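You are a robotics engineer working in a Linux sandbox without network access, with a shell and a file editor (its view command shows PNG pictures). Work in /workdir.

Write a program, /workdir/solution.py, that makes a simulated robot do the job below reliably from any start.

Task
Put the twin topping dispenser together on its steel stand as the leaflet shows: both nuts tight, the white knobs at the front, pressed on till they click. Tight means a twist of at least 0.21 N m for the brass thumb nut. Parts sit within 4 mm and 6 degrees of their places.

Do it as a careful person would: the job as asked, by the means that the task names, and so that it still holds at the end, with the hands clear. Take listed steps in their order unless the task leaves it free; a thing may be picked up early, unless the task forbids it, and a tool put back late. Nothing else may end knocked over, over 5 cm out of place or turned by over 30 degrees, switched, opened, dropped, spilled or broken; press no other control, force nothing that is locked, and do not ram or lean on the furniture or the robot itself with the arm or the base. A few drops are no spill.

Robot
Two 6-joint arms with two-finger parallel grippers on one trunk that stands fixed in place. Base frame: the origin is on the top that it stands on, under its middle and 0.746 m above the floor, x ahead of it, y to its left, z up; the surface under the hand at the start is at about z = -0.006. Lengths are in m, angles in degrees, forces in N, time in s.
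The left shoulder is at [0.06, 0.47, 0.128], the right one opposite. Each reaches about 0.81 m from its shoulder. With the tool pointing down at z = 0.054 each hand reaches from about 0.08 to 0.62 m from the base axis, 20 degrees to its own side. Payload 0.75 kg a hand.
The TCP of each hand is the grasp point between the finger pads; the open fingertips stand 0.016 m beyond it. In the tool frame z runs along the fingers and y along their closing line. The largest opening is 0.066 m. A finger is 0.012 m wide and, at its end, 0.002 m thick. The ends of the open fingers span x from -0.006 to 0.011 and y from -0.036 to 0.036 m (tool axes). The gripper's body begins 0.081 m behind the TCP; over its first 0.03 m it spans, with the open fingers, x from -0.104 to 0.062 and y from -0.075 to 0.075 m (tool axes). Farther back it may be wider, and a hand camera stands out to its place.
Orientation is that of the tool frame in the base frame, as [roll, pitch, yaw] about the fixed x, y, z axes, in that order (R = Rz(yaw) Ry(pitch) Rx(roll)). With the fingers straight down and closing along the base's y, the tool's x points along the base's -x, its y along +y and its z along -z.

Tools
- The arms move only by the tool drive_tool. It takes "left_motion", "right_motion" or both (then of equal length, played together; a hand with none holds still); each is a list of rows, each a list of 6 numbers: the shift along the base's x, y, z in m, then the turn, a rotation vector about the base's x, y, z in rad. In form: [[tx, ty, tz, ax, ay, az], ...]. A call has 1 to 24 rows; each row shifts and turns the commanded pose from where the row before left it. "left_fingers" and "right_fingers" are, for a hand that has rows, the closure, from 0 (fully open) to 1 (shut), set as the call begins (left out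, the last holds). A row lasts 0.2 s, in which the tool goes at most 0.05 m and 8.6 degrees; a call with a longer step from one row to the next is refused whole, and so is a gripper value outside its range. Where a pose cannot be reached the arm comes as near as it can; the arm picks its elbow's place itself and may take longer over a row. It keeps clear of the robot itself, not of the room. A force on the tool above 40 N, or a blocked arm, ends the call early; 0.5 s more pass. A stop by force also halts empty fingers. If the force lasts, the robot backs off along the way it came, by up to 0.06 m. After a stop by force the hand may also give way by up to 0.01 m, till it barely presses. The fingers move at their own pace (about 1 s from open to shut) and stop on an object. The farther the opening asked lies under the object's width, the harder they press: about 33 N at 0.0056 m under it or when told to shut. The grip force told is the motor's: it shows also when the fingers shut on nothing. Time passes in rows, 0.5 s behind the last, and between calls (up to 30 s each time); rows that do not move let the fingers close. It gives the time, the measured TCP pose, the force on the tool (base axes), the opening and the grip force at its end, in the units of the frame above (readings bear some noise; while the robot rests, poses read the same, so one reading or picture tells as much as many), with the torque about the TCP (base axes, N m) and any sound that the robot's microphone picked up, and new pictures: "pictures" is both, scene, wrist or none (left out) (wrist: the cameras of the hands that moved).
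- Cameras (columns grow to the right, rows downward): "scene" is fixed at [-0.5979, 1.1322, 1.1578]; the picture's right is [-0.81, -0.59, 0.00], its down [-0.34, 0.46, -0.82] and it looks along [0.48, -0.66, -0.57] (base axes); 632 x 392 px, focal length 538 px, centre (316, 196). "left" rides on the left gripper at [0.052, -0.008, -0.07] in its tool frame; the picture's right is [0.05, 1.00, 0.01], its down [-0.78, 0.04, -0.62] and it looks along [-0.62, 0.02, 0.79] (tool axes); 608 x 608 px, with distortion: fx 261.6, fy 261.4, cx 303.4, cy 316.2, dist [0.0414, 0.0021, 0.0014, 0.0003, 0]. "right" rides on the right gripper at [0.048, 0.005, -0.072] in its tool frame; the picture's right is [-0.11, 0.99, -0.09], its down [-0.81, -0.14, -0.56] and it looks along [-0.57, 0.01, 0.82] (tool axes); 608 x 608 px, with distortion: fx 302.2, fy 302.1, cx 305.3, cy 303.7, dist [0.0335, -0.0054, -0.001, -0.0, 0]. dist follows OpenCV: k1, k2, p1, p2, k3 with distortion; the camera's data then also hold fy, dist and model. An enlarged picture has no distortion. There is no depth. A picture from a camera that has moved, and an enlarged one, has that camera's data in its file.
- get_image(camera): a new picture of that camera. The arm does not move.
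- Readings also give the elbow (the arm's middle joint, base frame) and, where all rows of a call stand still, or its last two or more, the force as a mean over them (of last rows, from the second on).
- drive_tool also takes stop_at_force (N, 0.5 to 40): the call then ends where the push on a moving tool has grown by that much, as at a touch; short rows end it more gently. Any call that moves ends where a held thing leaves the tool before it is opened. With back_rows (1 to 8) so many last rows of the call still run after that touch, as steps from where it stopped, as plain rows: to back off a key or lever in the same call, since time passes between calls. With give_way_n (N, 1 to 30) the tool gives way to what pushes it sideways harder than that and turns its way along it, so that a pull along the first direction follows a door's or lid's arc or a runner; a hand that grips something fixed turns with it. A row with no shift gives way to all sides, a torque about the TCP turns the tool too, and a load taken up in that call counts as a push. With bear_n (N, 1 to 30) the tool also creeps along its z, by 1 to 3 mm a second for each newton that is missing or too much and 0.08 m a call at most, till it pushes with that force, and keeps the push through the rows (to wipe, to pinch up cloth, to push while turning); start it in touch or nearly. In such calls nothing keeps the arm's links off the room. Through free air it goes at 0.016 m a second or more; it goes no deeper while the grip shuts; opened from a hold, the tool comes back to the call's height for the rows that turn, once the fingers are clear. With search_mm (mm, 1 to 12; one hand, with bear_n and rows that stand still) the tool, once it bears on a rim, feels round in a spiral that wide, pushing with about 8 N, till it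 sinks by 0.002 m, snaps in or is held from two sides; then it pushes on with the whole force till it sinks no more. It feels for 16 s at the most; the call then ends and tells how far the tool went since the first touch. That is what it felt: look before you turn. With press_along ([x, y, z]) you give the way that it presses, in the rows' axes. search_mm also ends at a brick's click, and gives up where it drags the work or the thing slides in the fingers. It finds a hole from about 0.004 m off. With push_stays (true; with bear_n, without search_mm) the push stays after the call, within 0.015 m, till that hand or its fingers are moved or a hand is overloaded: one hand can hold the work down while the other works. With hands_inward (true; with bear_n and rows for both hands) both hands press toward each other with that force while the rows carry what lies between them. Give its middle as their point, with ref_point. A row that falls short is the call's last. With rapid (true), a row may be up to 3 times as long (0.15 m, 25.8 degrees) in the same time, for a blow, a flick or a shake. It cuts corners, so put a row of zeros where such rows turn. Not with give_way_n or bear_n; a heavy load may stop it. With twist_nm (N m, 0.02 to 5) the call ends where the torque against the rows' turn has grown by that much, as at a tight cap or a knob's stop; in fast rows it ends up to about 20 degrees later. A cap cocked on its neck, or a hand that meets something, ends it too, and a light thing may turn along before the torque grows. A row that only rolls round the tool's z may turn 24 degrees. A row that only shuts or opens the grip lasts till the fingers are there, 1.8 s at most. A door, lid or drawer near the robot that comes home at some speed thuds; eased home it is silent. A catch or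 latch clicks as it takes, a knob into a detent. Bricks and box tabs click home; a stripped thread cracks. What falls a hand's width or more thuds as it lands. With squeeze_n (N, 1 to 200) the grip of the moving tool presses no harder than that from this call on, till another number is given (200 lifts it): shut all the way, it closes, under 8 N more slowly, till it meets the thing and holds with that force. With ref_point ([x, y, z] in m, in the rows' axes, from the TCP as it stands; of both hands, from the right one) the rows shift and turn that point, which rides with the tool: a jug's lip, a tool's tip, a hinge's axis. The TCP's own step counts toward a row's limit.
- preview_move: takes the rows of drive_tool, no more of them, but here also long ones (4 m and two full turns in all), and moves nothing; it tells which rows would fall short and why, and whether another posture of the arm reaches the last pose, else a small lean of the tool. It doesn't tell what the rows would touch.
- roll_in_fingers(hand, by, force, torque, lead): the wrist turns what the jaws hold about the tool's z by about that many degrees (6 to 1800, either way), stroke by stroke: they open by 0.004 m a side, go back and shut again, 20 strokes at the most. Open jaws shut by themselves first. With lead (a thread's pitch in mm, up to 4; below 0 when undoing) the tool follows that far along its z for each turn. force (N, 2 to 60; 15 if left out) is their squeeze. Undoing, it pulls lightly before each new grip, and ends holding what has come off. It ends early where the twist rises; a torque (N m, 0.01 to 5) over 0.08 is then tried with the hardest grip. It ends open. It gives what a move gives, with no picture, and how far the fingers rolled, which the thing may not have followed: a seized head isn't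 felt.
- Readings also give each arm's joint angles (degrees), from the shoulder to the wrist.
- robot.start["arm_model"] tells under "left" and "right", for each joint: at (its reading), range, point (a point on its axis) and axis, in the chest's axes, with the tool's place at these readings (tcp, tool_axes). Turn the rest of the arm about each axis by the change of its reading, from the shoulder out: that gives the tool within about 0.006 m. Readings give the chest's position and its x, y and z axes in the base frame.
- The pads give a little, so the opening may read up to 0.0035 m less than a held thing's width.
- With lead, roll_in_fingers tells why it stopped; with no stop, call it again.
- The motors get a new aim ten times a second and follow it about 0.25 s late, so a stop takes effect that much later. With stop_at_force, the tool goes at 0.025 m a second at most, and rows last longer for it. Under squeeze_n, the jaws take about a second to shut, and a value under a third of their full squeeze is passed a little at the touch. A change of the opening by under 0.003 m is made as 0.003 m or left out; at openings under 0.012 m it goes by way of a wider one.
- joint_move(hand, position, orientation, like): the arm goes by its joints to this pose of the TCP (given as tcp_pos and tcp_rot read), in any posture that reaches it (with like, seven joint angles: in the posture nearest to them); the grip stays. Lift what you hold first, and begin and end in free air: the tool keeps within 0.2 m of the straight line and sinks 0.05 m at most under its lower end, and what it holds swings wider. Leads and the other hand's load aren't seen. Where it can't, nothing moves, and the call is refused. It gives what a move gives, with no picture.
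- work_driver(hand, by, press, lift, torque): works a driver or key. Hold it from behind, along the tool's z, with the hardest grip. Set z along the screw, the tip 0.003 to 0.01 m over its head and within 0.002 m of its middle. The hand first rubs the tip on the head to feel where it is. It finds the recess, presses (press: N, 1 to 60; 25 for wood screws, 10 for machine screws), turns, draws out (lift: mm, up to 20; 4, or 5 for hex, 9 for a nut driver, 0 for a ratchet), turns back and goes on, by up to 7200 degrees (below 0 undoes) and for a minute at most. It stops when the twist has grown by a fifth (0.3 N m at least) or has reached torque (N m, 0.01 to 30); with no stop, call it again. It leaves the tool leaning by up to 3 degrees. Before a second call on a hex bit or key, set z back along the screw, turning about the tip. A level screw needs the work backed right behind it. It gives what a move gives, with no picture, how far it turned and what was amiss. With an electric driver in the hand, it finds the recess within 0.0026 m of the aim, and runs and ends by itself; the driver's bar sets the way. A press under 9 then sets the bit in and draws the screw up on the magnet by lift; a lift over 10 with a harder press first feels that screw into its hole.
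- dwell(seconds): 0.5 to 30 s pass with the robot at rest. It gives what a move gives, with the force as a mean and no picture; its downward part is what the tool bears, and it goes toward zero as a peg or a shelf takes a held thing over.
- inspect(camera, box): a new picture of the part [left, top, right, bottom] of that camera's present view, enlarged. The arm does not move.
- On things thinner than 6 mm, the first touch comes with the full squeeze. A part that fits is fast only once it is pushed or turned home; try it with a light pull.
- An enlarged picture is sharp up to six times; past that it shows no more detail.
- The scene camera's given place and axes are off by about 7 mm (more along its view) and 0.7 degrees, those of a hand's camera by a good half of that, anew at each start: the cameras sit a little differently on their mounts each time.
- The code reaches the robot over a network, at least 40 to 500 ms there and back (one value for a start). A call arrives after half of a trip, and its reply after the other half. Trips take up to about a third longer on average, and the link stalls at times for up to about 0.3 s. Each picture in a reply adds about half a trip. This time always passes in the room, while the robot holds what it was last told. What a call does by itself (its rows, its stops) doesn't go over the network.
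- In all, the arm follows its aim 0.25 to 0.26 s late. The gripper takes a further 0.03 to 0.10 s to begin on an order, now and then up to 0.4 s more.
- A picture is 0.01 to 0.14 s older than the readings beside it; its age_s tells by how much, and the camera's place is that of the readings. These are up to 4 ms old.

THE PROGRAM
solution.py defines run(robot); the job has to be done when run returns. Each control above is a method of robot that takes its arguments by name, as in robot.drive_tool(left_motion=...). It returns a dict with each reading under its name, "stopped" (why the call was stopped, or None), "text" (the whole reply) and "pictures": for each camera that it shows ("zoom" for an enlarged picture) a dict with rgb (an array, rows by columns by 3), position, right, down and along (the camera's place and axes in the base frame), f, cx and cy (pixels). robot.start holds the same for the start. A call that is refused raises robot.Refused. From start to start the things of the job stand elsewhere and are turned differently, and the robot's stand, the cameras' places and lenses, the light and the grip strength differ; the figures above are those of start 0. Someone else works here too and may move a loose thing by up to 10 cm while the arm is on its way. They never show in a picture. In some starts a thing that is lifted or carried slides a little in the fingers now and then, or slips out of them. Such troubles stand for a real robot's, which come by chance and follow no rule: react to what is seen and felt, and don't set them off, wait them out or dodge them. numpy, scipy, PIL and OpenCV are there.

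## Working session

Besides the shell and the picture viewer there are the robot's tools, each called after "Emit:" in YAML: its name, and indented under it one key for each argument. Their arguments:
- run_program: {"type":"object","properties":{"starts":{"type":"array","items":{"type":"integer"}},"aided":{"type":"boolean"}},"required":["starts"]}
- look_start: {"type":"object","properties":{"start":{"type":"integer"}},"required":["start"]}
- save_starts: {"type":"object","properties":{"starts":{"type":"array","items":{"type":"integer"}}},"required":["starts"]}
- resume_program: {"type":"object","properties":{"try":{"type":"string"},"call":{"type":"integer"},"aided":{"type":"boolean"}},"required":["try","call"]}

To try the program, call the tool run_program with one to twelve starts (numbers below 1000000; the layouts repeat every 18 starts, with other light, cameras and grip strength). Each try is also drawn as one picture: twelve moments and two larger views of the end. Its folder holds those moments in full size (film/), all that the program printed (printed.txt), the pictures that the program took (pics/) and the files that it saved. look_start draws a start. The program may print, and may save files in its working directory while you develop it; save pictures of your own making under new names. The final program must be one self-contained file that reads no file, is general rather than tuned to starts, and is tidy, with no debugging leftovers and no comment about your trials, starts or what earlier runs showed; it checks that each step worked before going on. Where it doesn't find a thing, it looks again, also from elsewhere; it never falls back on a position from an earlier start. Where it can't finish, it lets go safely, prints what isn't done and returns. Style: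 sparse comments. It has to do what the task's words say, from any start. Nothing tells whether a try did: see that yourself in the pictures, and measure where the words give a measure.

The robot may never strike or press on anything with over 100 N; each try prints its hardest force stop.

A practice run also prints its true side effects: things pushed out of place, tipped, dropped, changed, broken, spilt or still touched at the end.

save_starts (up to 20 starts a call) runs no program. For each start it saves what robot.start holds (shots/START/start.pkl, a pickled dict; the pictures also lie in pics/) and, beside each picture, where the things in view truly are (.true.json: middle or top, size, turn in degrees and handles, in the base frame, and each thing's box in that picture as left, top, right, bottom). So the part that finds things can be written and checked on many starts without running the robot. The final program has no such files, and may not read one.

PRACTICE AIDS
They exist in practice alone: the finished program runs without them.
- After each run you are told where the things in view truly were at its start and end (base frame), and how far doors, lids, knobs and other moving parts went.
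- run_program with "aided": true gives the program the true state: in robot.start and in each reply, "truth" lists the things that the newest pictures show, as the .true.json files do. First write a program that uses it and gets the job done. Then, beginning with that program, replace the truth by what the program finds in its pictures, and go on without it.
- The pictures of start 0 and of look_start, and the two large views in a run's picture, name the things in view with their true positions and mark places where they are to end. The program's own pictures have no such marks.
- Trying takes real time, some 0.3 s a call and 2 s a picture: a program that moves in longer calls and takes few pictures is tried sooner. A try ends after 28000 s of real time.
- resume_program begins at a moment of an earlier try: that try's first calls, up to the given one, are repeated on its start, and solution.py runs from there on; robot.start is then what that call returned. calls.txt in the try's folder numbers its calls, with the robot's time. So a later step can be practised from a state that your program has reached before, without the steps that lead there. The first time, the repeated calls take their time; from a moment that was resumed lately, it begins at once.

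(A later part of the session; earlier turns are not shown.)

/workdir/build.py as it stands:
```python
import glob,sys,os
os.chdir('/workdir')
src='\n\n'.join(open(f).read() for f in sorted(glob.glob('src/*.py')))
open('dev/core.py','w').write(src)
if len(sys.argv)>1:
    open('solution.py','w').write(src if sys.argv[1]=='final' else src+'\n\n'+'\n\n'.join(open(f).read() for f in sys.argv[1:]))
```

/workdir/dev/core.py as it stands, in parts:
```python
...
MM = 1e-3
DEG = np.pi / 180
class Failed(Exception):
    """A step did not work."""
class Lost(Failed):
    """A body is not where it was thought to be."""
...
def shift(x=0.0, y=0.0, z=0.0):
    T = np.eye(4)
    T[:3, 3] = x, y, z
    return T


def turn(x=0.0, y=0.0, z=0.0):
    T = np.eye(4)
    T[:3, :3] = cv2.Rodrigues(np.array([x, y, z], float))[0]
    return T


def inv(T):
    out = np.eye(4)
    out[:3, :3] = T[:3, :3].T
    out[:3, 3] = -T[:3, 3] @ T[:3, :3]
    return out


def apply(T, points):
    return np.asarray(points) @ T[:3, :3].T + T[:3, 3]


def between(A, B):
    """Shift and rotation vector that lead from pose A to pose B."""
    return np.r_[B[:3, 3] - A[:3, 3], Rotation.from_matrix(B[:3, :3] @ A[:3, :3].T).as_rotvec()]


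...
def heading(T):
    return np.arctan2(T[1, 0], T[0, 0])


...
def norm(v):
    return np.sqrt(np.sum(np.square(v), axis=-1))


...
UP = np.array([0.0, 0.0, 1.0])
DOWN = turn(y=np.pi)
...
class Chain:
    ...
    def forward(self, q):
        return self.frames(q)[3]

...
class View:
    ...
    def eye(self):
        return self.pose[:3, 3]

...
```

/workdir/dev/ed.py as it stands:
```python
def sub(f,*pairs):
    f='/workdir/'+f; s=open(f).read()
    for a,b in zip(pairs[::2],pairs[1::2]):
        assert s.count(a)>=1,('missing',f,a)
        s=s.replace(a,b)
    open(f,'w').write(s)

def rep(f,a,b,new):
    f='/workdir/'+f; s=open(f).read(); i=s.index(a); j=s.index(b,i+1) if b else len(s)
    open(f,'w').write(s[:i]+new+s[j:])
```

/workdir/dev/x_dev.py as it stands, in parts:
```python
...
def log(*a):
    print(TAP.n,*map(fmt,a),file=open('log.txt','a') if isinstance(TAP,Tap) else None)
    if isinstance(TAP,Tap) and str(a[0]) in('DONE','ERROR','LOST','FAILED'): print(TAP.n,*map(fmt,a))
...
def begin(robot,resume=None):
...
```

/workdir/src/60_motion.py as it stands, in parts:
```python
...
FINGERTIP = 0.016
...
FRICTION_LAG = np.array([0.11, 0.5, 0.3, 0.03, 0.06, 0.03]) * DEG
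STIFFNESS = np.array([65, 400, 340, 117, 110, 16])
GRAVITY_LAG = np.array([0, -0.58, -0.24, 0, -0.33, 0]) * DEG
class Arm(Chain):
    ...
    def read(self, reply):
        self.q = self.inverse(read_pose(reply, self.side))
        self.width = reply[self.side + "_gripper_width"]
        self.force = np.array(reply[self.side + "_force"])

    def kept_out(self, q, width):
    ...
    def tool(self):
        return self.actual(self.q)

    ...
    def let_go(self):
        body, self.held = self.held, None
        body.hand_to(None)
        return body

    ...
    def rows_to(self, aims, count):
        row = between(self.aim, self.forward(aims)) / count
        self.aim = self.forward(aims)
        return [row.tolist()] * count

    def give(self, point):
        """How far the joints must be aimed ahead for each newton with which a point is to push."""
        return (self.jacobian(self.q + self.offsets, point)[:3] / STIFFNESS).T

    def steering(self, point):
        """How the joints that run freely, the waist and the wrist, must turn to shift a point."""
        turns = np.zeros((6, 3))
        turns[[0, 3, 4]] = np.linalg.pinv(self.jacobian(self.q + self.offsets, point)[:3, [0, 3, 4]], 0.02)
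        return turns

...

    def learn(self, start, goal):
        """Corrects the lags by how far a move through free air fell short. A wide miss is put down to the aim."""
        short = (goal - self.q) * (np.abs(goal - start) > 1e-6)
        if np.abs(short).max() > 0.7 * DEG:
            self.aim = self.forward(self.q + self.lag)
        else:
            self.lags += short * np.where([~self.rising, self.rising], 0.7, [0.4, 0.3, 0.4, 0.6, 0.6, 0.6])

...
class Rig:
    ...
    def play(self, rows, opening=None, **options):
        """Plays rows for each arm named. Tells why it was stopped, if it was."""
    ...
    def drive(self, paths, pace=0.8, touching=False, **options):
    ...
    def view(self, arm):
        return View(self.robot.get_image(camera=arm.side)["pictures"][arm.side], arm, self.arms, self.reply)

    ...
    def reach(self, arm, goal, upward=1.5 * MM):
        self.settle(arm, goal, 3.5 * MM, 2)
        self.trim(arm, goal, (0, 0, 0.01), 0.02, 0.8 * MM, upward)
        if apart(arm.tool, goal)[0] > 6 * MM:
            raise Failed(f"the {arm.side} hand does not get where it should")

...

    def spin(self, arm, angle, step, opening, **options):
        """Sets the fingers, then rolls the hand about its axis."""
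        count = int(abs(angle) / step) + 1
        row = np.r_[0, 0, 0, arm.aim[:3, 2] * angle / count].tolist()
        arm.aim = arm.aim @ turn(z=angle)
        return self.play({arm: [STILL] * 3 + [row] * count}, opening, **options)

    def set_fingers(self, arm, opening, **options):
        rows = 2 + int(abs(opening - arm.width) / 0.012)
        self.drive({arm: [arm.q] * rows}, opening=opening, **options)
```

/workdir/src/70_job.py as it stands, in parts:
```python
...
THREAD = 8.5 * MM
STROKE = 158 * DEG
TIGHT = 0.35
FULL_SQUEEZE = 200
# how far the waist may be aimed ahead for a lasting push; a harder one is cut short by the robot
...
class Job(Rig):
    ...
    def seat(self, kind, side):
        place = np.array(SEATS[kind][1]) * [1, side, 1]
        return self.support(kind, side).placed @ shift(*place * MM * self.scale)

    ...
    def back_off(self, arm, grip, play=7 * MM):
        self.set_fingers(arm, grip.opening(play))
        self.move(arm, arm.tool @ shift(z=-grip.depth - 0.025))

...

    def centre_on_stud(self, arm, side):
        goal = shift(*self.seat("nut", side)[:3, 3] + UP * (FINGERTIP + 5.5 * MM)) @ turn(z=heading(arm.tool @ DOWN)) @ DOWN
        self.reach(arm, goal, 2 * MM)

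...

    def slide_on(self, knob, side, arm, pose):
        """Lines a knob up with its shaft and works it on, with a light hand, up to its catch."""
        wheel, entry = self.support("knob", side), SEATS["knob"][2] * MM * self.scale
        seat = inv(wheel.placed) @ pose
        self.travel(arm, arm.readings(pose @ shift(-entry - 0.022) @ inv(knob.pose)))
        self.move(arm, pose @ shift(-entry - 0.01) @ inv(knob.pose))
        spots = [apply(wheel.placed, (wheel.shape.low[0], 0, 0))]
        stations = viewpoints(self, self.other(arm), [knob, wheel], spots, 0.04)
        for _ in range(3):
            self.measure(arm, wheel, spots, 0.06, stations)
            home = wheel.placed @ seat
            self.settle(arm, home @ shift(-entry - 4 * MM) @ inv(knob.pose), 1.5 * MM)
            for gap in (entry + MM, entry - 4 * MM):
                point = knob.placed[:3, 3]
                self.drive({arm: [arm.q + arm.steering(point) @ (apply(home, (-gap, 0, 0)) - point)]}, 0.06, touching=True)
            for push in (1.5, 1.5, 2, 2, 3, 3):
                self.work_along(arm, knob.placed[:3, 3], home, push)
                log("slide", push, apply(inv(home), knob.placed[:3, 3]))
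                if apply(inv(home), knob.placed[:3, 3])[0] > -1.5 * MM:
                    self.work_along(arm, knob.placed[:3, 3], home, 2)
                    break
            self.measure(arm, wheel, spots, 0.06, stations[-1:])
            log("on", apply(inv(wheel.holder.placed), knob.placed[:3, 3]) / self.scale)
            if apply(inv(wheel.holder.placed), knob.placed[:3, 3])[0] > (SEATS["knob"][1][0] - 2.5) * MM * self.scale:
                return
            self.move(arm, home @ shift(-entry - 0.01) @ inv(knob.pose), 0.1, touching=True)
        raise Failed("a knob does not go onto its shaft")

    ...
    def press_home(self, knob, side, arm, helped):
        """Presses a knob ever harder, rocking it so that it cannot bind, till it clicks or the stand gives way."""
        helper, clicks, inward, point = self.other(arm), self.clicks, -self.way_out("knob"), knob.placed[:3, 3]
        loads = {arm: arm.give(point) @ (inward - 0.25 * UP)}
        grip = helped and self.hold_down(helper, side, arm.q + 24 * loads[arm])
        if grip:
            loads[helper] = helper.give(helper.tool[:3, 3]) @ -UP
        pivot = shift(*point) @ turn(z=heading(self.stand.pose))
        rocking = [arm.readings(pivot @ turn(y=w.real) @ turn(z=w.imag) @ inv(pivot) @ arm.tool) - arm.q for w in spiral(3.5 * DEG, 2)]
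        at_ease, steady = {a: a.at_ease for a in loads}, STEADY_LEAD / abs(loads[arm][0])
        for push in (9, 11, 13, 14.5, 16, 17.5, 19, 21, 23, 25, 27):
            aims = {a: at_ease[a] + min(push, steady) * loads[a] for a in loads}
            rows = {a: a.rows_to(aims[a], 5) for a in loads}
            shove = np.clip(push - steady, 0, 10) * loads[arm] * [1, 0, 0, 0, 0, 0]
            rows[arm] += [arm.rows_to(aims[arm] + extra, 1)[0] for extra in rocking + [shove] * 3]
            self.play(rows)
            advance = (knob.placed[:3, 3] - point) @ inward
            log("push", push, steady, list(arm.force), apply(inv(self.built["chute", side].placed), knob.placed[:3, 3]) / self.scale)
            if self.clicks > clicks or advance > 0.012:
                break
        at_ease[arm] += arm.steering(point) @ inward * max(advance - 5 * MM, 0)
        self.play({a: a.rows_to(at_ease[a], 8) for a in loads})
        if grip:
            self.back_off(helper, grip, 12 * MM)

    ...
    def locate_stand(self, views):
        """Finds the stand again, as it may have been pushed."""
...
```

```bash
cd /workdir && cat src/20_views.py src/30_shapes.py; ls runs | tail -30; df -h /workdir | tail -1
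```

```text
# ---------------------------------------------------------------- pictures and self-calibration

TOP_X, TOP_Y = (-0.10, 0.76), (-0.64, 0.64)
CELL = 2 * MM


class View:
    """A hand camera's picture, with the state of both arms when it was taken."""

    def __init__(self, picture, arm, arms, reply):
        self.rgb = np.ascontiguousarray(picture["rgb"])
        self.size = np.array(self.rgb.shape[1::-1])
        self.focal = np.array([picture["f"], picture.get("fy", picture["f"])])
        self.centre = np.array([picture["cx"], picture["cy"]]) - 0.5
        self.dist = np.array(picture.get("dist", np.zeros(5)), float)
        self.arm = arm
        self.joints = {a: a.inverse(read_pose(reply, a.side)) for a in arms}
        self.joints[arm] = arm.inverse(camera_pose(picture) @ inv(arm.bracket))
        self.widths = {a: reply[a.side + "_gripper_width"] for a in arms}
        self.tones = blur(32 * np.sqrt(self.rgb.astype(np.float32) + 20), 0.6)
        self.grain = 1.3 * float(np.median(norm(self.tones[::3, 2::3] - self.tones[::3, :-2:3]))) + 0.5
        self.field = None
        self.place()

    def place(self):
        self.tools = {a: a.actual(q) for a, q in self.joints.items()}
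        self.pose = self.tools[self.arm] @ self.arm.mount
        self.fingers = robot_mask(self)
        self.links = [body for a in self.joints
                      for body in robot_bodies(a, self.joints[a], self.widths[a])[3 * (a is self.arm):]]

    def seen_from(self, pose):
        other = copy.copy(self)
        other.pose = pose
        return other

    @property
    def eye(self):
        return self.pose[:3, 3]

    def project(self, points):
        c = (points - self.eye) @ self.pose[:3, :3]
        depth = np.maximum(c[..., 2], 1e-3)
        x, y = c[..., 0] / depth, c[..., 1] / depth
        k1, k2, p1, p2, _ = self.dist
        r2 = np.minimum(x * x + y * y, 4.5)
        gain = 1 + k1 * r2 + k2 * r2 * r2 + np.clip(2 * (p1 * y + p2 * x), -0.1, 0.1)
        return np.stack([x * gain + p2 * r2, y * gain + p1 * r2], -1) * self.focal + self.centre

    def shows(self, pixels, margin=0):
        return ((pixels >= margin) & (pixels <= self.size - 1 - margin)).all(-1)

    def pixel_size(self, point):
        return max((point - self.eye) @ self.pose[:3, 2], 0.02) / self.focal[0]


def sample(image, pixels):
    pixels = np.clip(pixels, -9999, 9999).astype(np.float32)
    return cv2.remap(image, pixels[..., 0], pixels[..., 1], cv2.INTER_LINEAR, borderMode=cv2.BORDER_REPLICATE)


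def blur(image, sigma):
    return cv2.GaussianBlur(image, (0, 0), sigma)


def level_grid(z, cell=CELL, xs=TOP_X, ys=TOP_Y):
    x, y = np.meshgrid(np.arange(*xs, cell), np.arange(*ys, cell), indexing="ij")
    return np.stack([x, y, np.full_like(x, z)], -1)


def top_texture(view, table):
    """The table's faint pattern as seen from above, and where this view shows it."""
    grid = level_grid(table)
    pixels = view.project(grid)
    height, distance = view.eye[2] - table, norm(grid - view.eye)
    grey = np.log(view.rgb.astype(np.float32).mean(2) + 5)
    flat = sample(blur(grey, max(0.3, 0.45 * CELL * view.focal[0] / height)), pixels)
    pattern = blur(flat, 0.8) - blur(flat, 2.5)
    usable = view.shows(pixels, 2) & (sample(view.fingers, pixels) == 0)
    usable &= (np.abs(pattern) < 0.06) & (height > 0.4 * distance) & (distance < 0.7)
    usable = cv2.erode(usable.astype(np.float32), np.ones((5, 5)))
    return pattern * usable, usable


def vertex_offset(before, peak, after):
    return 0.5 * (before - after) / np.minimum(before - 2 * peak + after, -1e-9)


def texture_matches(views, table, reach):
    """Pairs of rays from two views that meet at the same spot of the table."""
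    half, stride = 11, 16
    textures = [top_texture(v, table) for v in views]
    cover = np.array([cv2.blur(usable, (2 * half + 1,) * 2)[::stride, ::stride] for _, usable in textures])
    grid, wide, matches = level_grid(table), half + reach, []
    for a, b in itertools.product(range(3, cover.shape[1] - 3), range(3, cover.shape[2] - 3)):
        row, col = a * stride, b * stride
        for i, j in itertools.combinations(np.flatnonzero(cover[:, a, b] > 0.85), 2):
            patch = textures[i][0][row - half:row + half + 1, col - half:col + half + 1]
            field = textures[j][0][row - wide:row + wide + 1, col - wide:col + wide + 1]
            fit = cv2.matchTemplate(field, patch, cv2.TM_CCOEFF_NORMED)
            _, best, _, (u, v) = cv2.minMaxLoc(fit)
            if 0.66 < best < 0.9999 and 0 < min(u, v) and max(u, v) < 2 * reach:
                move = [v - reach + vertex_offset(*fit[v - 1:v + 2, u]), u - reach + vertex_offset(*fit[v, u - 1:u + 2]), 0]
                matches.append(np.r_[i, j, apply(inv(views[i].pose), grid[row, col]),
                                     apply(inv(views[j].pose), grid[row, col] + CELL * np.array(move))])
    return np.array(matches).reshape(-1, 8)


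def calibration_step(views, arms, table, matches, scatter):
    poses = np.array([v.pose for v in views])
    effect = np.zeros((len(views), 6, 37))
    for i, v in enumerate(views):
        first = 18 * arms.index(v.arm)
        effect[i, :, first:first + 6] = v.arm.jacobian(v.joints[v.arm] + v.arm.offsets, v.eye)
        effect[i, :, first + 6:first + 12] = np.kron(np.eye(2), v.tools[v.arm][:3, :3])
        effect[i, :, first + 12:first + 18] = np.eye(6)
        effect[i, :3, first + 15:first + 18] = np.cross(np.eye(3), v.eye - v.arm.shoulder).T
    effect[:, 2, 36] = -1
    gap, slope = 0, 0
    for k, sign in enumerate((1, -1)):
        i = matches[:, k].astype(int)
        ray = np.einsum("nab,nb->na", poses[i, :3, :3], matches[:, 2 + 3 * k:5 + 3 * k])
        ray *= ((table - poses[i, 2, 3]) / ray[:, 2])[:, None]
        slide = np.concatenate([np.tile(np.eye(2), (len(i), 1, 1)), -(ray[:, :2] / ray[:, 2:])[..., None]], 2)
        gap = gap + sign * (poses[i, :2, 3] + ray[:, :2])
        slope = slope + sign * np.concatenate([slide, np.cross(ray[:, None], slide)], 2) @ effect[i]
    weight = np.repeat(1 / (1 + (norm(gap) / scatter) ** 2) ** 2, 2) / max(scatter, 2 * MM) ** 2
    slope = slope.reshape(-1, 37)
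    stiffness = np.r_[ERROR_SPREAD, ERROR_SPREAD, 0.02] ** -2
    state = np.r_[arms[0].errors, arms[1].errors, table]
    state -= np.linalg.solve(slope.T * weight @ slope + np.diag(stiffness),
                             slope.T @ (weight * gap.ravel()) + stiffness * state)
    arms[0].set_errors(state[:18])
    arms[1].set_errors(state[18:36])
    for v in views:
        v.place()
    return state[36], int((norm(gap) < MM).sum())


def calibrate(views, arms, table=0.0):
    """Finds the arms' errors and the table's height from the table's pattern; also counts the spots that agree."""
    agreeing = 0
    for reach, scatters in ((30, (60, 30, 15, 8, 4, 2)), (12, (10, 4, 2, 1)), (3, (1, 1))):
        matches = texture_matches(views, table, reach)
        for scatter in scatters if len(matches) else ():
            table, agreeing = calibration_step(views, arms, table, matches, scatter * MM)
    return table, agreeing
# ---------------------------------------------------------------- shapes

class Solid:
    """A convex body between two rings of corners, given in mm."""

    def __init__(self, low, high):
        self.rings = np.array([low, high], float) * MM

    def moved(self, T):
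        return Solid(*apply(T, self.rings) / MM)

    def planes(self):
        """Outward planes: the sides, then the two ends."""
        low, high = self.rings
        normals = np.r_[np.cross(np.roll(high, -1, 0) - low, high - np.roll(low, -1, 0)),
                        np.cross(self.rings, np.roll(self.rings, -1, 1)).sum(1)]
        normals /= norm(normals)[:, None]
        corners = self.rings.reshape(-1, 3)
        normals *= np.sign(np.sum(normals * (np.r_[low, self.rings[:, 0]] - corners.mean(0)), 1))[:, None]
        return np.c_[normals, -(corners @ normals.T).max(0)]

    def edges(self):
        """Start, end and the normals of the two faces of each edge."""
        low, high = self.rings
        normals = self.planes()[:, :3]
        sides = normals[:-2]
        ends = [(ring, np.roll(ring, -1, 0), sides, np.tile(n, (len(ring), 1))) for ring, n in zip(self.rings, normals[-2:])]
        return np.concatenate([np.stack(e, 1) for e in ends + [(low, high, sides, np.roll(sides, 1, 0))]])


def span(extent):
    return extent if np.ndim(extent) else (-extent, extent)


def rectangle(x, y, z):
    (x0, x1), (y0, y1) = span(x), span(y)
    return [(x0, y0, z), (x1, y0, z), (x1, y1, z), (x0, y1, z)]


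def rounded(x, y, z, radius):
    return [(sx * (x - radius) + radius * np.cos(a), sy * (y - radius) + radius * np.sin(a), z)
            for k, (sx, sy) in enumerate(((1, 1), (-1, 1), (-1, -1), (1, -1)))
            for a in (k + np.linspace(0, 1, 5)) * np.pi / 2]


def circle(radius, z, y=0.0):
    return [(radius * np.cos(a), y + radius * np.sin(a), z) for a in np.arange(24) * np.pi / 12]


def box(x, y, z):
    return Solid(*(rectangle(x, y, end) for end in span(z)))


def rod(radius, z, y=0.0):
    return Solid(*(circle(radius, end, y) for end in span(z)))


def hole(radius, z, facing, y=0.0, T=np.eye(4)):
    """The rim of a round hole in a face, as edges."""
    ring = apply(T, np.array(circle(radius, z, y)) * MM)
    normal = np.tile(T[:3, 2] * facing, (len(ring), 1))
    return np.stack([ring, np.roll(ring, -1, 0), normal, normal], 1)


def paired(*solids):
    return list(solids) + [s.moved(turn(z=np.pi)) for s in solids]


class Shape:
    """A union of solids, with points along the edges that a camera can see."""

    def __init__(self, solids, holes=(), scale=1.0, spacing=MM):
        self.solids = [Solid(*s.rings * scale / MM) for s in solids]
        planes = [s.planes() for s in self.solids]
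        self.planes = np.concatenate(planes)
        self.starts = np.cumsum([0] + [len(p) for p in planes[:-1]])
        self.corners = np.concatenate([s.rings.reshape(-1, 3) for s in self.solids])
        self.low, self.high = self.corners.min(0), self.corners.max(0)
        self.middle = (self.low + self.high) / 2
        self.radius = norm(self.corners - self.middle).max()
        self.edges = np.concatenate([s.edges() for s in self.solids] + [h * [[scale], [scale], [1], [1]] for h in holes])
        counts = np.ceil(norm(self.edges[:, 1] - self.edges[:, 0]) / spacing).astype(int)
        which = np.repeat(np.arange(len(counts)), counts)
        share = np.concatenate([(np.arange(n) + 0.5) / n for n in counts])
        a, b, n1, n2 = self.edges[which].transpose(1, 0, 2)
        points = a + (b - a) * share[:, None]
        bend = np.sum(n1 * n2, 1)
        beside = [self.depth(points + 0.12 * MM * d) < 0 for d in (unit(n1 - n2) + n1 / 4, unit(n2 - n1) + n2 / 4, unit(n1 + n2))]
        filled = np.sum(beside, 0)
        real = np.where(bend > 0.9, ~beside[2], (filled == 0) | (filled == 2))
        self.which, self.share = which[real], share[real]
        self.points, self.tangents = points[real], unit(b - a)[real]
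        self.normals = np.stack([n1, n2])[:, real]
        self.smooth = ((bend > 0.9) & (bend < 0.9999))[real]
        self.lengths = (norm(b - a) / counts[which])[real]
        pool = np.r_[self.corners[ConvexHull(self.corners).vertices], self.points]
        self.sparse = pool[np.unique(np.round(pool / (self.radius / 14 + MM)), axis=0, return_index=True)[1]]

    def depth(self, points):
        """Roughly the distance of points from the shape; below zero inside it."""
        heights = points @ self.planes[:, :3].T + self.planes[:, 3]
        return np.maximum.reduceat(heights, self.starts, axis=1).min(1)

    def hides(self, eye, points):
        """For each point and solid, whether the solid lies on the line of sight."""
        far = points @ self.planes[:, :3].T + self.planes[:, 3] + 0.08 * MM
        near = self.planes[:, :3] @ eye + self.planes[:, 3] + 0.08 * MM
        fall = near - far
        crossing = near / np.where(np.abs(fall) < 1e-12, 1e-12, fall)
        enters = np.maximum.reduceat(np.where(fall >= 0, crossing, 0), self.starts, axis=1)
        leaves = np.minimum.reduceat(np.where(fall < 0, crossing, 1), self.starts, axis=1)
        return np.maximum(enters, 0) < np.minimum(leaves, 1)

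    def facing(self, eye):
        front = np.sum(self.normals * (eye - self.points), 2) > 0
        return np.flatnonzero(np.where(self.smooth, front[0] != front[1], front.any(0)))
033_start4
033_start5
033_start7
033_start8
035_start4
035_start6
036_start4
037_start10
037_start11
037_start12
037_start4
037_start8
037_start9
038_start11
039_start11
040_start11
041_start11
042_start11
043_start11
044_start11
045_start11
046_start11
047_start11
048_start11
049_start10
050_start12
051_start12
052_start12
053_start12
054_start12
/dev/vda        252G  7.9G   74G  10% /
```

```bash
cd /workdir && grep -n "stroke\|== nut\|  >.*stop" runs/037_start8/log.txt | head -80 | cut -c1-200
```

```text
38:178 == nut 1 left 0 lean 0 0.0295 [-51.0, 33.0, 60.0, 1.0, 88.0, 3.0]
53:224 stroke 0 False [0.4 0.2 27.9] 158 0.0281
55:232 stroke 1 False [-1.0 1.0 22.3] 157 0.0281
57:236 stroke 2 False [-0.4 0.6 15.6] 158 0.0281
59:240 stroke 3 False [0.1 0.7 23.7] 157 0.0291
61:244 stroke 4 False [0.1 0.7 17.0] 157 0.0281
63:248 stroke 5 False [-1.0 1.1 25.5] 158 0.0283
65:252 stroke 6 False [1.1 -0.0 22.6] 156 0.0283
67:257   > drive_tool stopped in row 6 (left hand): the torque grew by the amount asked; the commanded pose is now the measured one
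68:257 stroke 7 False [-1.1 -3.0 20.5] -130 0.0285
70:263   > drive_tool stopped in row 18 (left hand): the torque grew by the amount asked; the commanded pose is now the measured one
71:263 stroke 8 True [-5.8 4.2 22.7] -23.3 0.0264
73:271   > drive_tool stopped in row 12 (left hand): the torque grew by the amount asked; the commanded pose is now the measured one
74:271 stroke 9 True [-2.3 1.2 20.5] -38 0.0277
77:275 == nut -1 right 0 lean 0 0.0295 [40.0, 20.0, 81.0, 3.0, 80.0, 0.0]
89:306 stroke 0 False [0.3 0.8 21.5] 157 0.0283
91:312 stroke 1 False [-0.2 0.5 25.7] 157 0.0281
93:317 stroke 2 False [0.5 2.0 21.0] 157 0.0281
95:324 stroke 3 False [-0.3 -0.4 19.6] 157 0.0283
97:328 stroke 4 False [-2.1 -2.0 25.5] 157 0.0283
99:336 stroke 5 False [-1.3 0.3 18.3] 158 0.0281
101:341 stroke 6 False [-0.4 2.6 17.8] 157 0.0283
103:349   > drive_tool stopped in row 11 (right hand): the force on the tool passed its limit at 40 N (the readings are from after the stop); the commanded pose is now the measured one
104:349 stroke 7 False [0.5 -13.9 23.2] -51.1 0.0188
106:356   > drive_tool stopped in row 10 (right hand): the torque grew by the amount asked; the commanded pose is now the measured one
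107:356 stroke 8 True [-1.1 -0.2 19.7] -46.2 0.0277
109:359   > drive_tool stopped in row 10 (right hand): the torque grew by the amount asked; the commanded pose is now the measured one
110:359 stroke 9 True [-1.1 0.1 20.4] -45 0.0277
```

```bash
cd /workdir && grep -l roll_in_fingers dev/* runs/*/calls.txt 2>/dev/null | head; tail -3 runs/037_start8/calls.txt | cut -c1-200; grep checkpoint runs/037_start8/log.txt | head -20; for r in 050 051 052 053 054; do echo == $r; cut -c1-260 runs/${r}_start12/printed.txt | head -30; done
```

```text
runs/012_start2/calls.txt
runs/014_start2/calls.txt
runs/015_start2/calls.txt
runs/016_start2/calls.txt
runs/017_start2/calls.txt
runs/018_start2/calls.txt
runs/019_start2/calls.txt
runs/020_start2/calls.txt
runs/021_start2/calls.txt
runs/022_start2/calls.txt
867 1903.8 s get_image
868 1909.8 s drive_tool
869 1914.1 s drive_tool
35 checkpoint 164 s cpu 44 MB 526
35 checkpoint 164 s cpu 44 MB 526
137 checkpoint 460 s cpu 77 MB 526
178 checkpoint 543 s cpu 81 MB 526
275 checkpoint 785 s cpu 86 MB 526
363 checkpoint 1021 s cpu 89 MB 526
408 checkpoint 1130 s cpu 94 MB 526
447 checkpoint 1228 s cpu 98 MB 526
488 checkpoint 1320 s cpu 103 MB 526
544 checkpoint 1488 s cpu 110 MB 526
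629 checkpoint 1825 s cpu 119 MB 526
666 checkpoint 1936 s cpu 124 MB 526
671 checkpoint 1949 s cpu 125 MB 526
717 checkpoint 2111 s cpu 131 MB 526
738 checkpoint 2160 s cpu 133 MB 526
780 checkpoint 2295 s cpu 139 MB 526
784 checkpoint 2309 s cpu 140 MB 526
784 checkpoint 2309 s cpu 140 MB 526
827 checkpoint 2463 s cpu 145 MB 526
869 checkpoint 2597 s cpu 150 MB 526
== 050
165 [-0.2 0.5 23.4] -1 0.0269 [-0.3 -1.1 -0.3] [-0.15, -0.07, -0.01] 9.4 None
167 [-0.3 0.8 23.7] 28 0.0269 [ 3.  -3.6  0.5] [0.07, -0.04, 0.01] 8.8 None
169 [-1.4 1.4 26.6] 58 0.0269 [-2.2  1.7 -2.1] [-0.04, -0.05, 0.0] 8.4 None
171 [-1.3 1.1 32.2] 89 0.0269 [-5.9  6.2 -2.7] [-0.01, -0.06, 0.02] 8.8 None
173 [-0.7 1.5 35.3] 118 0.0269 [-7.2  8.9 -2.6] [-0.18, -0.07, -0.04] 9.6 None
175 [1.0 2.4 35.1] 148 0.0269 [0.  1.2 1.6] [0.08, 0.17, 0.02] 8.8 None
== 051
plain [19.7 20.6 21.7 21.9 22.  22.9 22.8 22.9 22.9 21.9]
twist [22.  21.9 24.  25.1 25.2 24.1 22.7 24.1 25.9 23. ]
plain [23.  23.  23.2 24.3 24.3 24.4 24.2 26.1 24.9 24.6]
parked plain [19.7 19.6 21.9 21.5 21.4 19.1 20.9 21.6 20.4 19.7]
parked twist [19.8 19.8 19.5 19.5 19.8 19.8 19.8 22.  20.9 19.3]
== 052
plain [21.3 22.5 26.9 28.6] [1.9 3.2 0.3] 0.0272
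plain [21.8 23.1 26.3 26.9] [1.6 1.6 1.4] 0.0269
plain [19.9 22.6 26.3 26.3] [1.8 2.4 2.5] 0.0269
twist [21.5 24.5 26.5 26.7] [2.1 1.5 0.8] 0.0269
twist [21.4 21.5 26.8 27.1] [1.5 1.6 1.9] 0.0269
twist [21.1 22.  25.7 25.8] [1.3 1.9 2.1] 0.0269
bear [21.7 21.3 21.2 20.8] [1.8 1.9 1.6] 0.0269
bear [21.8 22.6 21.5 20.4] [3.6 4.1 1.6] 0.027
bear [19.6 19.4 19.1 17.3] [1.  1.3 0.8] 0.027
plain [21.8 20.2 19.9 19. ] [0.5 0.5 0.7] 0.027
plain [20.3 20.3 19.9 16.9] [0.3 0.4 1.7] 0.027
== 053
stopped in row 6 (left hand): the held thing left the tool; the commanded pose is now the measured one
parked [20.4 20.6 30.2 34. ] [ 3.1 10.8 14.9] 0.0 [ 1.75  0.01 -2.63 -0.03  3.13]
Traceback (most recent call last):
  File "solution.py", line 2148, in run
    for k in range(3): sweep('parked')
                       ~~~~~^^^^^^^^^^
  File "solution.py", line 2142, in sweep
    job.centre_on_stud(arm,SIDE); Z=[between(seat,arm.tool)[2]/MM]; L=[]; q=arm.q
    ~~~~~~~~~~~~~~~~~~^^^^^^^^^^
  File "solution.py", line 1804, in centre_on_stud
    self.reach(arm, goal, 2 * MM)
    ~~~~~~~~~~^^^^^^^^^^^^^^^^^^^
  File "solution.py", line 1269, in reach
    self.settle(arm, goal, 3.5 * MM, 2)
    ~~~~~~~~~~~^^^^^^^^^^^^^^^^^^^^^^^^
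  File "solution.py", line 1253, in settle
    self.move(arm, goal, 0.2)
    ~~~~~~~~~^^^^^^^^^^^^^^^^
  File "solution.py", line 1246, in move
    return self.drive({arm: arm.line(goal)}, pace, **options)
           ~~~~~~~~~~^^^^^^^^^^^^^^^^^^^^^^^^^^^^^^^^^^^^^^^^
  File "solution.py", line 1169, in drive
    raise Failed(f"an arm was stopped on its way: {stopped}")
<run_path>.Failed: an arm was stopped on its way: stopped in row 8 (left hand): the arm was blocked (hand on something outside); the commanded pose is now the measured one
== 054
nut in tool [-0.7 -0.2 19.6] offsets [-0.54 -0.49  0.46  2.12  0.78 -2.11]
air [1.0 -0.9 1.4] [0.6 -0.4 0.8] [0.0 -0.4 1.6] [1.2 -1.7 0.8] [1.2 -0.8 -0.3] 0.0269
air [-1.2 1.1 -0.6] [-0.5 -0.2 0.4] [-0.9 0.2 2.6] [-0.6 -0.3 -0.9] [-0.6 0.0 -1.8] 0.0269
air slow [-0.2 -0.1 -2.2] [-1.1 0.5 -0.9] [-0.6 0.4 2.1] [0.3 -0.5 0.2] [1.3 0.2 -2.1] 0.0269
air twist [-1.1 -0.4 -0.2] [-2.1 0.2 1.1] [-2.4 0.5 4.7] [-1.3 -0.8 1.3] [-1.2 0.5 2.5] 0.0269
air full [-0.4 -0.5 1.5] [-0.3 -0.7 1.9] [-0.2 -0.8 2.9] [0.1 -1.2 1.2] [0.3 -0.1 -1.0] 0.0266
```

```bash
cd /workdir
python3 - <<'E'
exec(open('/workdir/dev/ed.py').read())
rep('src/70_job.py','    def centre_on_stud','    def slide_on','''    def stroke(self, arm, firm, starting):
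        """Turns the nut in the fingers on, bit by bit, till it resists or the hand strays. Tells whether it resisted."""
        start, width = arm.tool, arm.width
        twist, step = (TIGHT, 3 * DEG) if firm else (RUNNING_TWIST, 8 * DEG)
        aims = arm.bearing_down(2) if starting else arm.at_ease
        self.play({arm: arm.rows_to(aims, 2)})
        while arm.q[5] < STROKE - 10 * DEG:
            stopped = self.spin(arm, min(54 * DEG, STROKE - arm.q[5]), step, twist_nm=twist)
            log("  piece", between(start, arm.tool)[:3], arm.q[5] / DEG, arm.width, arm.twist)
            if stopped or arm.twist > twist:
                return not stopped or "torque" in stopped
            if norm(between(start, arm.tool)[:3] / [3.5, 3.5, 5]) > MM or arm.width < width - 2 * MM:
                break
        return False

    def screw_on(self, nut, side, arm):
        """Runs a nut down its stud, stroke by stroke, till it has twice withstood the full twist."""
        width, turned, resisted, withstood = arm.width, 0, False, 0
        arm.let_go()
        for _ in range(40):
            self.set_fingers(arm, width + 0.022)
            self.play({arm: arm.rows_to(arm.at_ease, 2)})
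            self.spin(arm, -(60 * DEG if resisted else STROKE) - arm.q[5], 22 * DEG)
            height = FINGERTIP + 5.5 * MM + 0.8 * THREAD * max(1 - turned / (2000 * DEG), 0)
            self.reach(arm, shift(*self.seat("nut", side)[:3, 3] + UP * height) @ turn(z=heading(arm.tool @ DOWN)) @ DOWN, 2 * MM)
            firm, roll, centre = resisted, arm.q[5], arm.tool
            self.set_fingers(arm, 0, squeeze_n=FULL_SQUEEZE if firm else 11)
            if arm.width < width / 2:
                self.back_off(arm, arm.grip)
                raise Lost(nut, "is not on its stud")
            resisted = self.stroke(arm, firm, turned < 400 * DEG)
            log("stroke", firm, resisted, turned / DEG, between(self.seat("nut", side), arm.tool)[:3], arm.q[5] / DEG, arm.width)
            turned, withstood = turned + arm.q[5] - roll, (withstood + 1) * (firm and resisted)
            if withstood == 2:
                nut.pose = self.seat("nut", side)
                return
            if norm((arm.tool - centre)[:2, 3]) > 4 * MM:
                self.locate_stand([self.view(a) for a in self.arms])
        raise Failed("a nut does not get tight")

''')
sub('src/70_job.py','TIGHT = 0.35\n','RUNNING_TWIST, TIGHT = 0.12, 0.35\n')
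rep('src/60_motion.py','    def spin','    def set_fingers','''    def spin(self, arm, angle, step, **options):
        """Rolls the hand about its axis."""
        count = int(abs(angle) / step) + 1
        row = np.r_[0, 0, 0, arm.aim[:3, 2] * angle / count].tolist()
        arm.aim = arm.aim @ turn(z=angle)
        return self.play({arm: [row] * count}, **options)

''')
sub('src/60_motion.py','''        self.force = np.array(reply[self.side + "_force"])
''','''        self.twist = abs(reply[self.side + "_ft_torque"] @ self.forward(self.q)[:3, 2])
''','''    def learn(self''','''    def bearing_down(self, push):
        """The aims with which the arm presses down, past the friction in its joints."""
        load = self.give(self.tool[:3, 3]) @ -UP * push
        return self.at_ease + load + FRICTION_LAG * np.sign(load) * [0, 1, 1, 0, 0, 0]

    def learn(self''')
sub('src/70_job.py','list(arm.force), ','')
E
grep -n "\.force" src/*.py
cat > dev/x_nut.py <<'E'
RESUME=('037_start12',157); SIDE=1
def run(robot):
    job=begin(robot,RESUME); arm=job.arms[0]; nut=arm.held
    try:
        job.screw_on(nut,SIDE,arm); job.back_off(arm,arm.grip)
    except Exception: log('ERROR',traceback.format_exc()[-260:])
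E
python3 build.py dev/x_dev.py dev/x_nut.py
```

```text
(no output)
```

Emit:
resume_program:
  try: "037_start12"
  call: 157

```text
start 12: the program ran to its end; ended at 568 s after 152 calls; force stops 0; side effects: none; picture: runs/055_start12/film.png
truly, at the start (base frame, m): spill dish middle [0.254, -0.467, 0.008], turned -11.0 degrees; dispenser bridge middle [0.229, 0.038, 0.014], turned -91.0 degrees; topping chute middle [0.521, 0.173, 0.024], turned -36.0 degrees; paddle wheel middle [0.487, 0.305, 0.018], turned -65.0 degrees; topping hopper middle [0.409, 0.455, 0.058], turned 23.0 degrees; hopper lid middle [0.591, 0.297, 0.012], turned -19.0 degrees; topping chute middle [0.405, 0.172, 0.024], turned -87.0 degrees; paddle wheel middle [0.438, -0.388, 0.018], turned -97.0 degrees; topping hopper middle [0.408, -0.242, 0.058], turned -3.0 degrees; hopper lid middle [0.228, -0.279, 0.012], turned 128.0 degrees; brass thumb nut middle [0.336, 0.273, 0.006], turned 115.0 degrees; paddle knob middle [0.266, 0.394, 0.02], turned 60.0 degrees; brass thumb nut middle [0.334, -0.249, 0.006], turned -82.0 degrees; paddle knob middle [0.228, 0.327, 0.02], turned -32.0 degrees; dispenser stand middle [0.376, -0.027, 0.058], turned -96.0 degrees; bridge rest middle [0.239, 0.055, 0.005], turned -115.0 degrees
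truly, at the end (base frame, m): spill dish middle [0.377, -0.025, 0.021], turned 84.0 degrees; dispenser bridge middle [0.376, -0.027, 0.101], turned -96.0 degrees; topping chute middle [0.521, 0.173, 0.024], turned -36.0 degrees; paddle wheel middle [0.487, 0.305, 0.018], turned -65.0 degrees; topping hopper middle [0.409, 0.455, 0.058], turned 23.0 degrees; hopper lid middle [0.591, 0.297, 0.012], turned -19.0 degrees; topping chute middle [0.405, 0.172, 0.024], turned -87.0 degrees; paddle wheel middle [0.438, -0.388, 0.018], turned -97.0 degrees; topping hopper middle [0.408, -0.242, 0.058], turned -3.0 degrees; hopper lid middle [0.228, -0.279, 0.012], turned 128.0 degrees; brass thumb nut middle [0.389, 0.091, 0.112], turned 172.0 degrees; paddle knob middle [0.266, 0.394, 0.02], turned 60.0 degrees; brass thumb nut middle [0.334, -0.249, 0.006], turned -82.0 degrees; paddle knob middle [0.228, 0.327, 0.02], turned -32.0 degrees; dispenser stand middle [0.377, -0.026, 0.058], turned -96.0 degrees; bridge rest middle [0.239, 0.055, 0.005], turned -115.0 degrees
```

```bash
cd /workdir && grep -v trim runs/055_start12/log.txt | cut -c1-150; grep -n "roll_in" runs/012_start2/calls.txt | head -3; grep -h -i "roll" runs/01[24]_start2/printed.txt runs/01[24]_start2/log.txt 2>/dev/null | cut -c1-300 | head
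```

```text
165   piece [1.2 0.3 -1.9] -104 0.0272 0.0432
166   piece [1.8 -0.9 -2.2] -50.2 0.0272 0.0552
167   piece [1.0 -2.0 -2.9] 3.85 0.027 0.0623
168   piece [0.2 -1.8 -3.8] 57.8 0.027 0.0583
169   piece [-0.5 -1.1 -3.8] 112 0.027 0.0598
170   piece [-0.4 -0.4 -4.1] 158 0.027 0.0284
170 stroke False False 0 [-0.2 0.2 23.7] 158 0.027
180   piece [0.4 0.4 -0.3] -103 0.0277 0.0171
181   piece [0.6 -0.1 -0.3] -49.7 0.0277 0.0317
182   piece [-1.3 1.3 -0.5] 4.08 0.0269 0.0455
183   piece [0.7 1.8 -0.4] 58 0.0269 0.0643
184   piece [2.1 0.3 -0.9] 112 0.0269 0.0421
185   piece [2.0 -1.3 -1.1] 158 0.0269 0.0218
185 stroke False False 316 [2.1 -0.9 26.7] 158 0.0269
193   piece [1.9 1.5 -0.1] -104 0.0275 0.0142
194   piece [0.3 0.8 3.3] -50.1 0.027 0.0644
195   piece [-1.9 -1.7 3.8] 3.58 0.027 0.0618
195 stroke False False 631 [-2.2 -0.5 27.1] 3.58 0.027
204   piece [-0.3 1.0 0.6] -103 0.0275 0.0185
205   piece [0.1 0.9 4.1] -49.9 0.0269 0.0539
206   piece [-0.5 0.9 4.5] 4.07 0.027 0.0438
207   piece [-0.2 1.2 4.6] 57.9 0.0269 0.0445
208   piece [0.2 0.9 4.5] 112 0.0269 0.0622
209   piece [0.2 0.5 4.3] 158 0.0269 0.0374
209 stroke False False 792 [-3.2 1.2 27.9] 158 0.0269
221   piece [-5.4 -1.3 -0.0] -103 0.0262 0.111
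221 stroke False False 1.11e+03 [-7.9 -4.1 24.4] -103 0.0262
223 stand [-1.8 1.4 0.1 | 0.0 0.0 1.1] 0.709 0.24
233   piece [-0.9 -0.2 -0.1] -104 0.0269 0.0291
234   piece [-1.2 0.7 -0.3] -50.3 0.0269 0.0323
235   piece [-0.8 1.3 0.0] 3.69 0.0269 0.0117
236   piece [-0.1 1.3 -0.0] 57.4 0.0269 0.0132
237   piece [0.7 1.1 -0.4] 111 0.0269 0.0434
238   piece [0.5 0.1 -0.6] 158 0.0269 0.0128
238 stroke False False 1.16e+03 [1.1 -0.7 22.7] 158 0.0269
245   piece [2.1 2.2 0.6] -104 0.0269 0.0752
246   piece [2.9 -0.4 1.0] -50.6 0.027 0.088
247   piece [0.9 -2.3 1.3] 3.73 0.027 0.0454
248   piece [-1.0 -2.0 1.5] 57.4 0.0269 0.0574
249   piece [-1.8 -1.1 1.2] 112 0.027 0.0427
250   piece [-1.6 -0.2 1.0] 158 0.027 0.0626
250 stroke False False 1.48e+03 [-1.7 0.5 24.2] 158 0.027
257   piece [-0.2 0.3 0.2] -103 0.0277 0.0357
258   piece [-0.2 0.3 0.3] -49.3 0.0277 0.0014
259   piece [-1.2 1.6 1.3] 4.81 0.0269 0.0594
260   piece [0.6 2.0 1.1] 58.2 0.0269 0.0446
261   piece [1.6 0.7 1.0] 112 0.0269 0.0651
262   piece [1.2 -0.2 0.8] 158 0.0269 0.0333
262 stroke False False 1.79e+03 [0.8 -0.3 22.9] 158 0.0269
268   piece [-0.5 0.1 -0.3] -104 0.0277 0.0293
269   piece [-0.6 0.4 0.2] -50.3 0.0277 0.0583
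270   piece [-0.9 1.2 0.7] 3.36 0.0277 0.0402
271   piece [-0.0 1.2 0.8] 57.1 0.0277 0.00674
272   piece [-1.7 -0.0 0.0] 111 0.0269 0.0397
273   piece [-1.5 0.8 -0.2] 158 0.0269 0.0153
273 stroke False False 2.11e+03 [-1.7 0.5 22.1] 158 0.0269
282   piece [-1.0 0.3 -0.0] -105 0.0277 0.0138
283   piece [-1.1 0.8 0.2] -50.8 0.0277 0.0237
284   piece [-0.9 1.4 1.4] 1.96 0.0274 0.203
284 stroke False True 2.42e+03 [-1.2 0.8 23.4] 1.96 0.0274
295   > drive_tool stopped in row 19 (left hand): the torque grew by the amount asked; the commanded pose is now the measured one
295   piece [-1.1 5.7 0.3] -9.36 0.0227 0.0645
295 stroke True True 2.58e+03 [-2.6 6.0 20.4] -9.36 0.0227
297 stand [2.9 -0.7 0.1 | -0.0 0.0 -1.5] 0.722 0.267
307   > drive_tool stopped in row 5 (left hand): the torque grew by the amount asked; the commanded pose is now the measured one
307   piece [-0.8 -0.1 -0.0] -51.3 0.0266 0.0581
307 stroke True True 2.63e+03 [-0.3 0.5 21.2] -51.3 0.0266
175:175 273.8 s roll_in_fingers
177:177 276.4 s roll_in_fingers
179:179 278.9 s roll_in_fingers
175   > roll_in_fingers fingers rolled: 0.0 | strokes: 0 | stopped: the jaws are shut, and hold nothing
177   > roll_in_fingers fingers rolled: 0.0 | strokes: 0 | stopped: the jaws are shut, and hold nothing
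179   > roll_in_fingers fingers rolled: 0.0 | strokes: 0 | stopped: the jaws are shut, and hold nothing
181   > roll_in_fingers fingers rolled: 0.0 | strokes: 0 | stopped: the jaws are shut, and hold nothing
left_e ['stopped', 'text', 'time', 'left_tcp_pos', 'left_tcp_rot', 'left_force', 'left_mean force', 'left_ft_torque', 'left_gripper_width', 'left_grasp_force', 'left_joint angles', 'left_elbow', 'right_tcp_pos', 'right_tcp_rot', 'right_force', 'right_mean force', 'right_ft_torque', 'right_gripper_wi
201   > roll_in_fingers fingers rolled: 510.0 | strokes: 4
203   > roll_in_fingers fingers rolled: 452.0 | strokes: 4
205   > roll_in_fingers fingers rolled: 412.0 | strokes: 7
207   > roll_in_fingers fingers rolled: 910.0 | strokes: 6
209   > roll_in_fingers fingers rolled: 383.0 | strokes: 5 | stopped: the twist at the wrist rose to the torque asked for
```

```bash
cd /workdir && python3 - <<'E'
exec(open('/workdir/dev/ed.py').read())
rep('src/70_job.py','    def stroke','    def slide_on','''    def stroke(self, arm, centre, firm, starting):
        """Turns the nut in the fingers on, bit by bit, till it resists or the hand strays.

        Tells whether it resisted, and where its centre was felt to be.
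        """
        twist, step = (TIGHT, 3 * DEG) if firm else (RUNNING_TWIST, 7.5 * DEG)
        aims, height, width, stopped = arm.bearing_down(1) if starting else arm.at_ease, arm.tool[2, 3], arm.width, None
        while True:
            point, beside = arm.tool[:3, 3], apply(inv(arm.tool), centre)[0]
            centre = apply(arm.tool, (beside, 0, 0))
            log("  piece", centre, beside / MM, (point[2] - height) / MM, arm.q[5] / DEG, arm.width, arm.twist)
            if stopped or arm.twist > twist:
                return not stopped or "torque" in stopped, centre
            if arm.q[5] > STROKE - 20 * DEG or abs(beside) > 3 * MM or abs(point[2] - height) > 5 * MM or arm.width < width - 2 * MM:
                return False, centre
            angle = min(7 * step, STROKE - arm.q[5])
            swing = apply(arm.tool @ shift(beside) @ turn(z=angle), (-beside, 0, 0)) - point
            aims = np.where(STICKY, aims, arm.at_ease + arm.steering(point) @ swing + angle * np.eye(6)[5])
            stopped = self.play({arm: arm.rows_to(aims, 7)}, twist_nm=twist)

    def screw_on(self, nut, side, arm):
        """Runs a nut down its stud, stroke by stroke, till it has twice withstood the full twist."""
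        centre, width, turned, resisted, withstood = self.seat("nut", side)[:3, 3], arm.width, 0, False, 0
        lowest = centre[2] + FINGERTIP + 5.5 * MM
        arm.let_go()
        for _ in range(40):
            self.set_fingers(arm, width + 0.022)
            self.drive({arm: [np.r_[arm.q[:5], -60 * DEG if resisted else -STROKE]]}, 1, touching=True)
            centre[2] = lowest + 0.8 * THREAD * max(1 - turned / (2000 * DEG), 0)
            self.reach(arm, shift(*centre) @ turn(z=heading(arm.tool @ DOWN)) @ DOWN, 2 * MM)
            firm, roll = resisted, arm.q[5]
            self.set_fingers(arm, 0, squeeze_n=FULL_SQUEEZE if firm else 11)
            if arm.width < width / 2:
                self.back_off(arm, arm.grip)
                raise Lost(nut, "is not on its stud")
            resisted, centre = self.stroke(arm, centre, firm, turned < 400 * DEG)
            log("stroke", firm, resisted, turned / DEG, centre - self.seat("nut", side)[:3, 3], arm.q[5] / DEG, arm.width)
            turned, withstood = turned + arm.q[5] - roll, (withstood + 1) * (firm and resisted)
            if withstood == 2:
                nut.pose = self.seat("nut", side)
                return
        raise Failed("a nut does not get tight")

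''')
rep('src/60_motion.py','    def spin','    def set_fingers','')
sub('src/60_motion.py','STIFFNESS = ','STICKY = np.array([False, True, True, False, False, False])\nSTIFFNESS = ',
 'np.sign(load) * [0, 1, 1, 0, 0, 0]','np.sign(load) * STICKY')
E
python3 build.py dev/x_dev.py dev/x_nut.py
```

```text
(no output)
```

Emit:
resume_program:
  try: "037_start12"
  call: 157

```text
start 12: the program ran to its end; ended at 900 s after 266 calls; force stops 0; side effects: none; picture: runs/056_start12/film.png
truly, at the start (base frame, m): spill dish middle [0.254, -0.467, 0.008], turned -11.0 degrees; dispenser bridge middle [0.229, 0.038, 0.014], turned -91.0 degrees; topping chute middle [0.521, 0.173, 0.024], turned -36.0 degrees; paddle wheel middle [0.487, 0.305, 0.018], turned -65.0 degrees; topping hopper middle [0.409, 0.455, 0.058], turned 23.0 degrees; hopper lid middle [0.591, 0.297, 0.012], turned -19.0 degrees; topping chute middle [0.405, 0.172, 0.024], turned -87.0 degrees; paddle wheel middle [0.438, -0.388, 0.018], turned -97.0 degrees; topping hopper middle [0.408, -0.242, 0.058], turned -3.0 degrees; hopper lid middle [0.228, -0.279, 0.012], turned 128.0 degrees; brass thumb nut middle [0.336, 0.273, 0.006], turned 115.0 degrees; paddle knob middle [0.266, 0.394, 0.02], turned 60.0 degrees; brass thumb nut middle [0.334, -0.249, 0.006], turned -82.0 degrees; paddle knob middle [0.228, 0.327, 0.02], turned -32.0 degrees; dispenser stand middle [0.376, -0.027, 0.058], turned -96.0 degrees; bridge rest middle [0.239, 0.055, 0.005], turned -115.0 degrees
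truly, at the end (base frame, m): spill dish middle [0.372, -0.023, 0.021], turned 87.0 degrees; dispenser bridge middle [0.371, -0.025, 0.101], turned -93.0 degrees; topping chute middle [0.521, 0.173, 0.024], turned -36.0 degrees; paddle wheel middle [0.487, 0.305, 0.018], turned -65.0 degrees; topping hopper middle [0.409, 0.455, 0.058], turned 23.0 degrees; hopper lid middle [0.591, 0.297, 0.012], turned -19.0 degrees; topping chute middle [0.405, 0.172, 0.024], turned -87.0 degrees; paddle wheel middle [0.438, -0.388, 0.018], turned -97.0 degrees; topping hopper middle [0.408, -0.242, 0.058], turned -3.0 degrees; hopper lid middle [0.228, -0.279, 0.012], turned 128.0 degrees; brass thumb nut middle [0.378, 0.093, 0.112], turned 174.0 degrees; paddle knob middle [0.266, 0.394, 0.02], turned 60.0 degrees; brass thumb nut middle [0.334, -0.249, 0.006], turned -82.0 degrees; paddle knob middle [0.228, 0.327, 0.02], turned -32.0 degrees; dispenser stand middle [0.372, -0.024, 0.058], turned -93.0 degrees; bridge rest middle [0.239, 0.055, 0.005], turned -115.0 degrees
```

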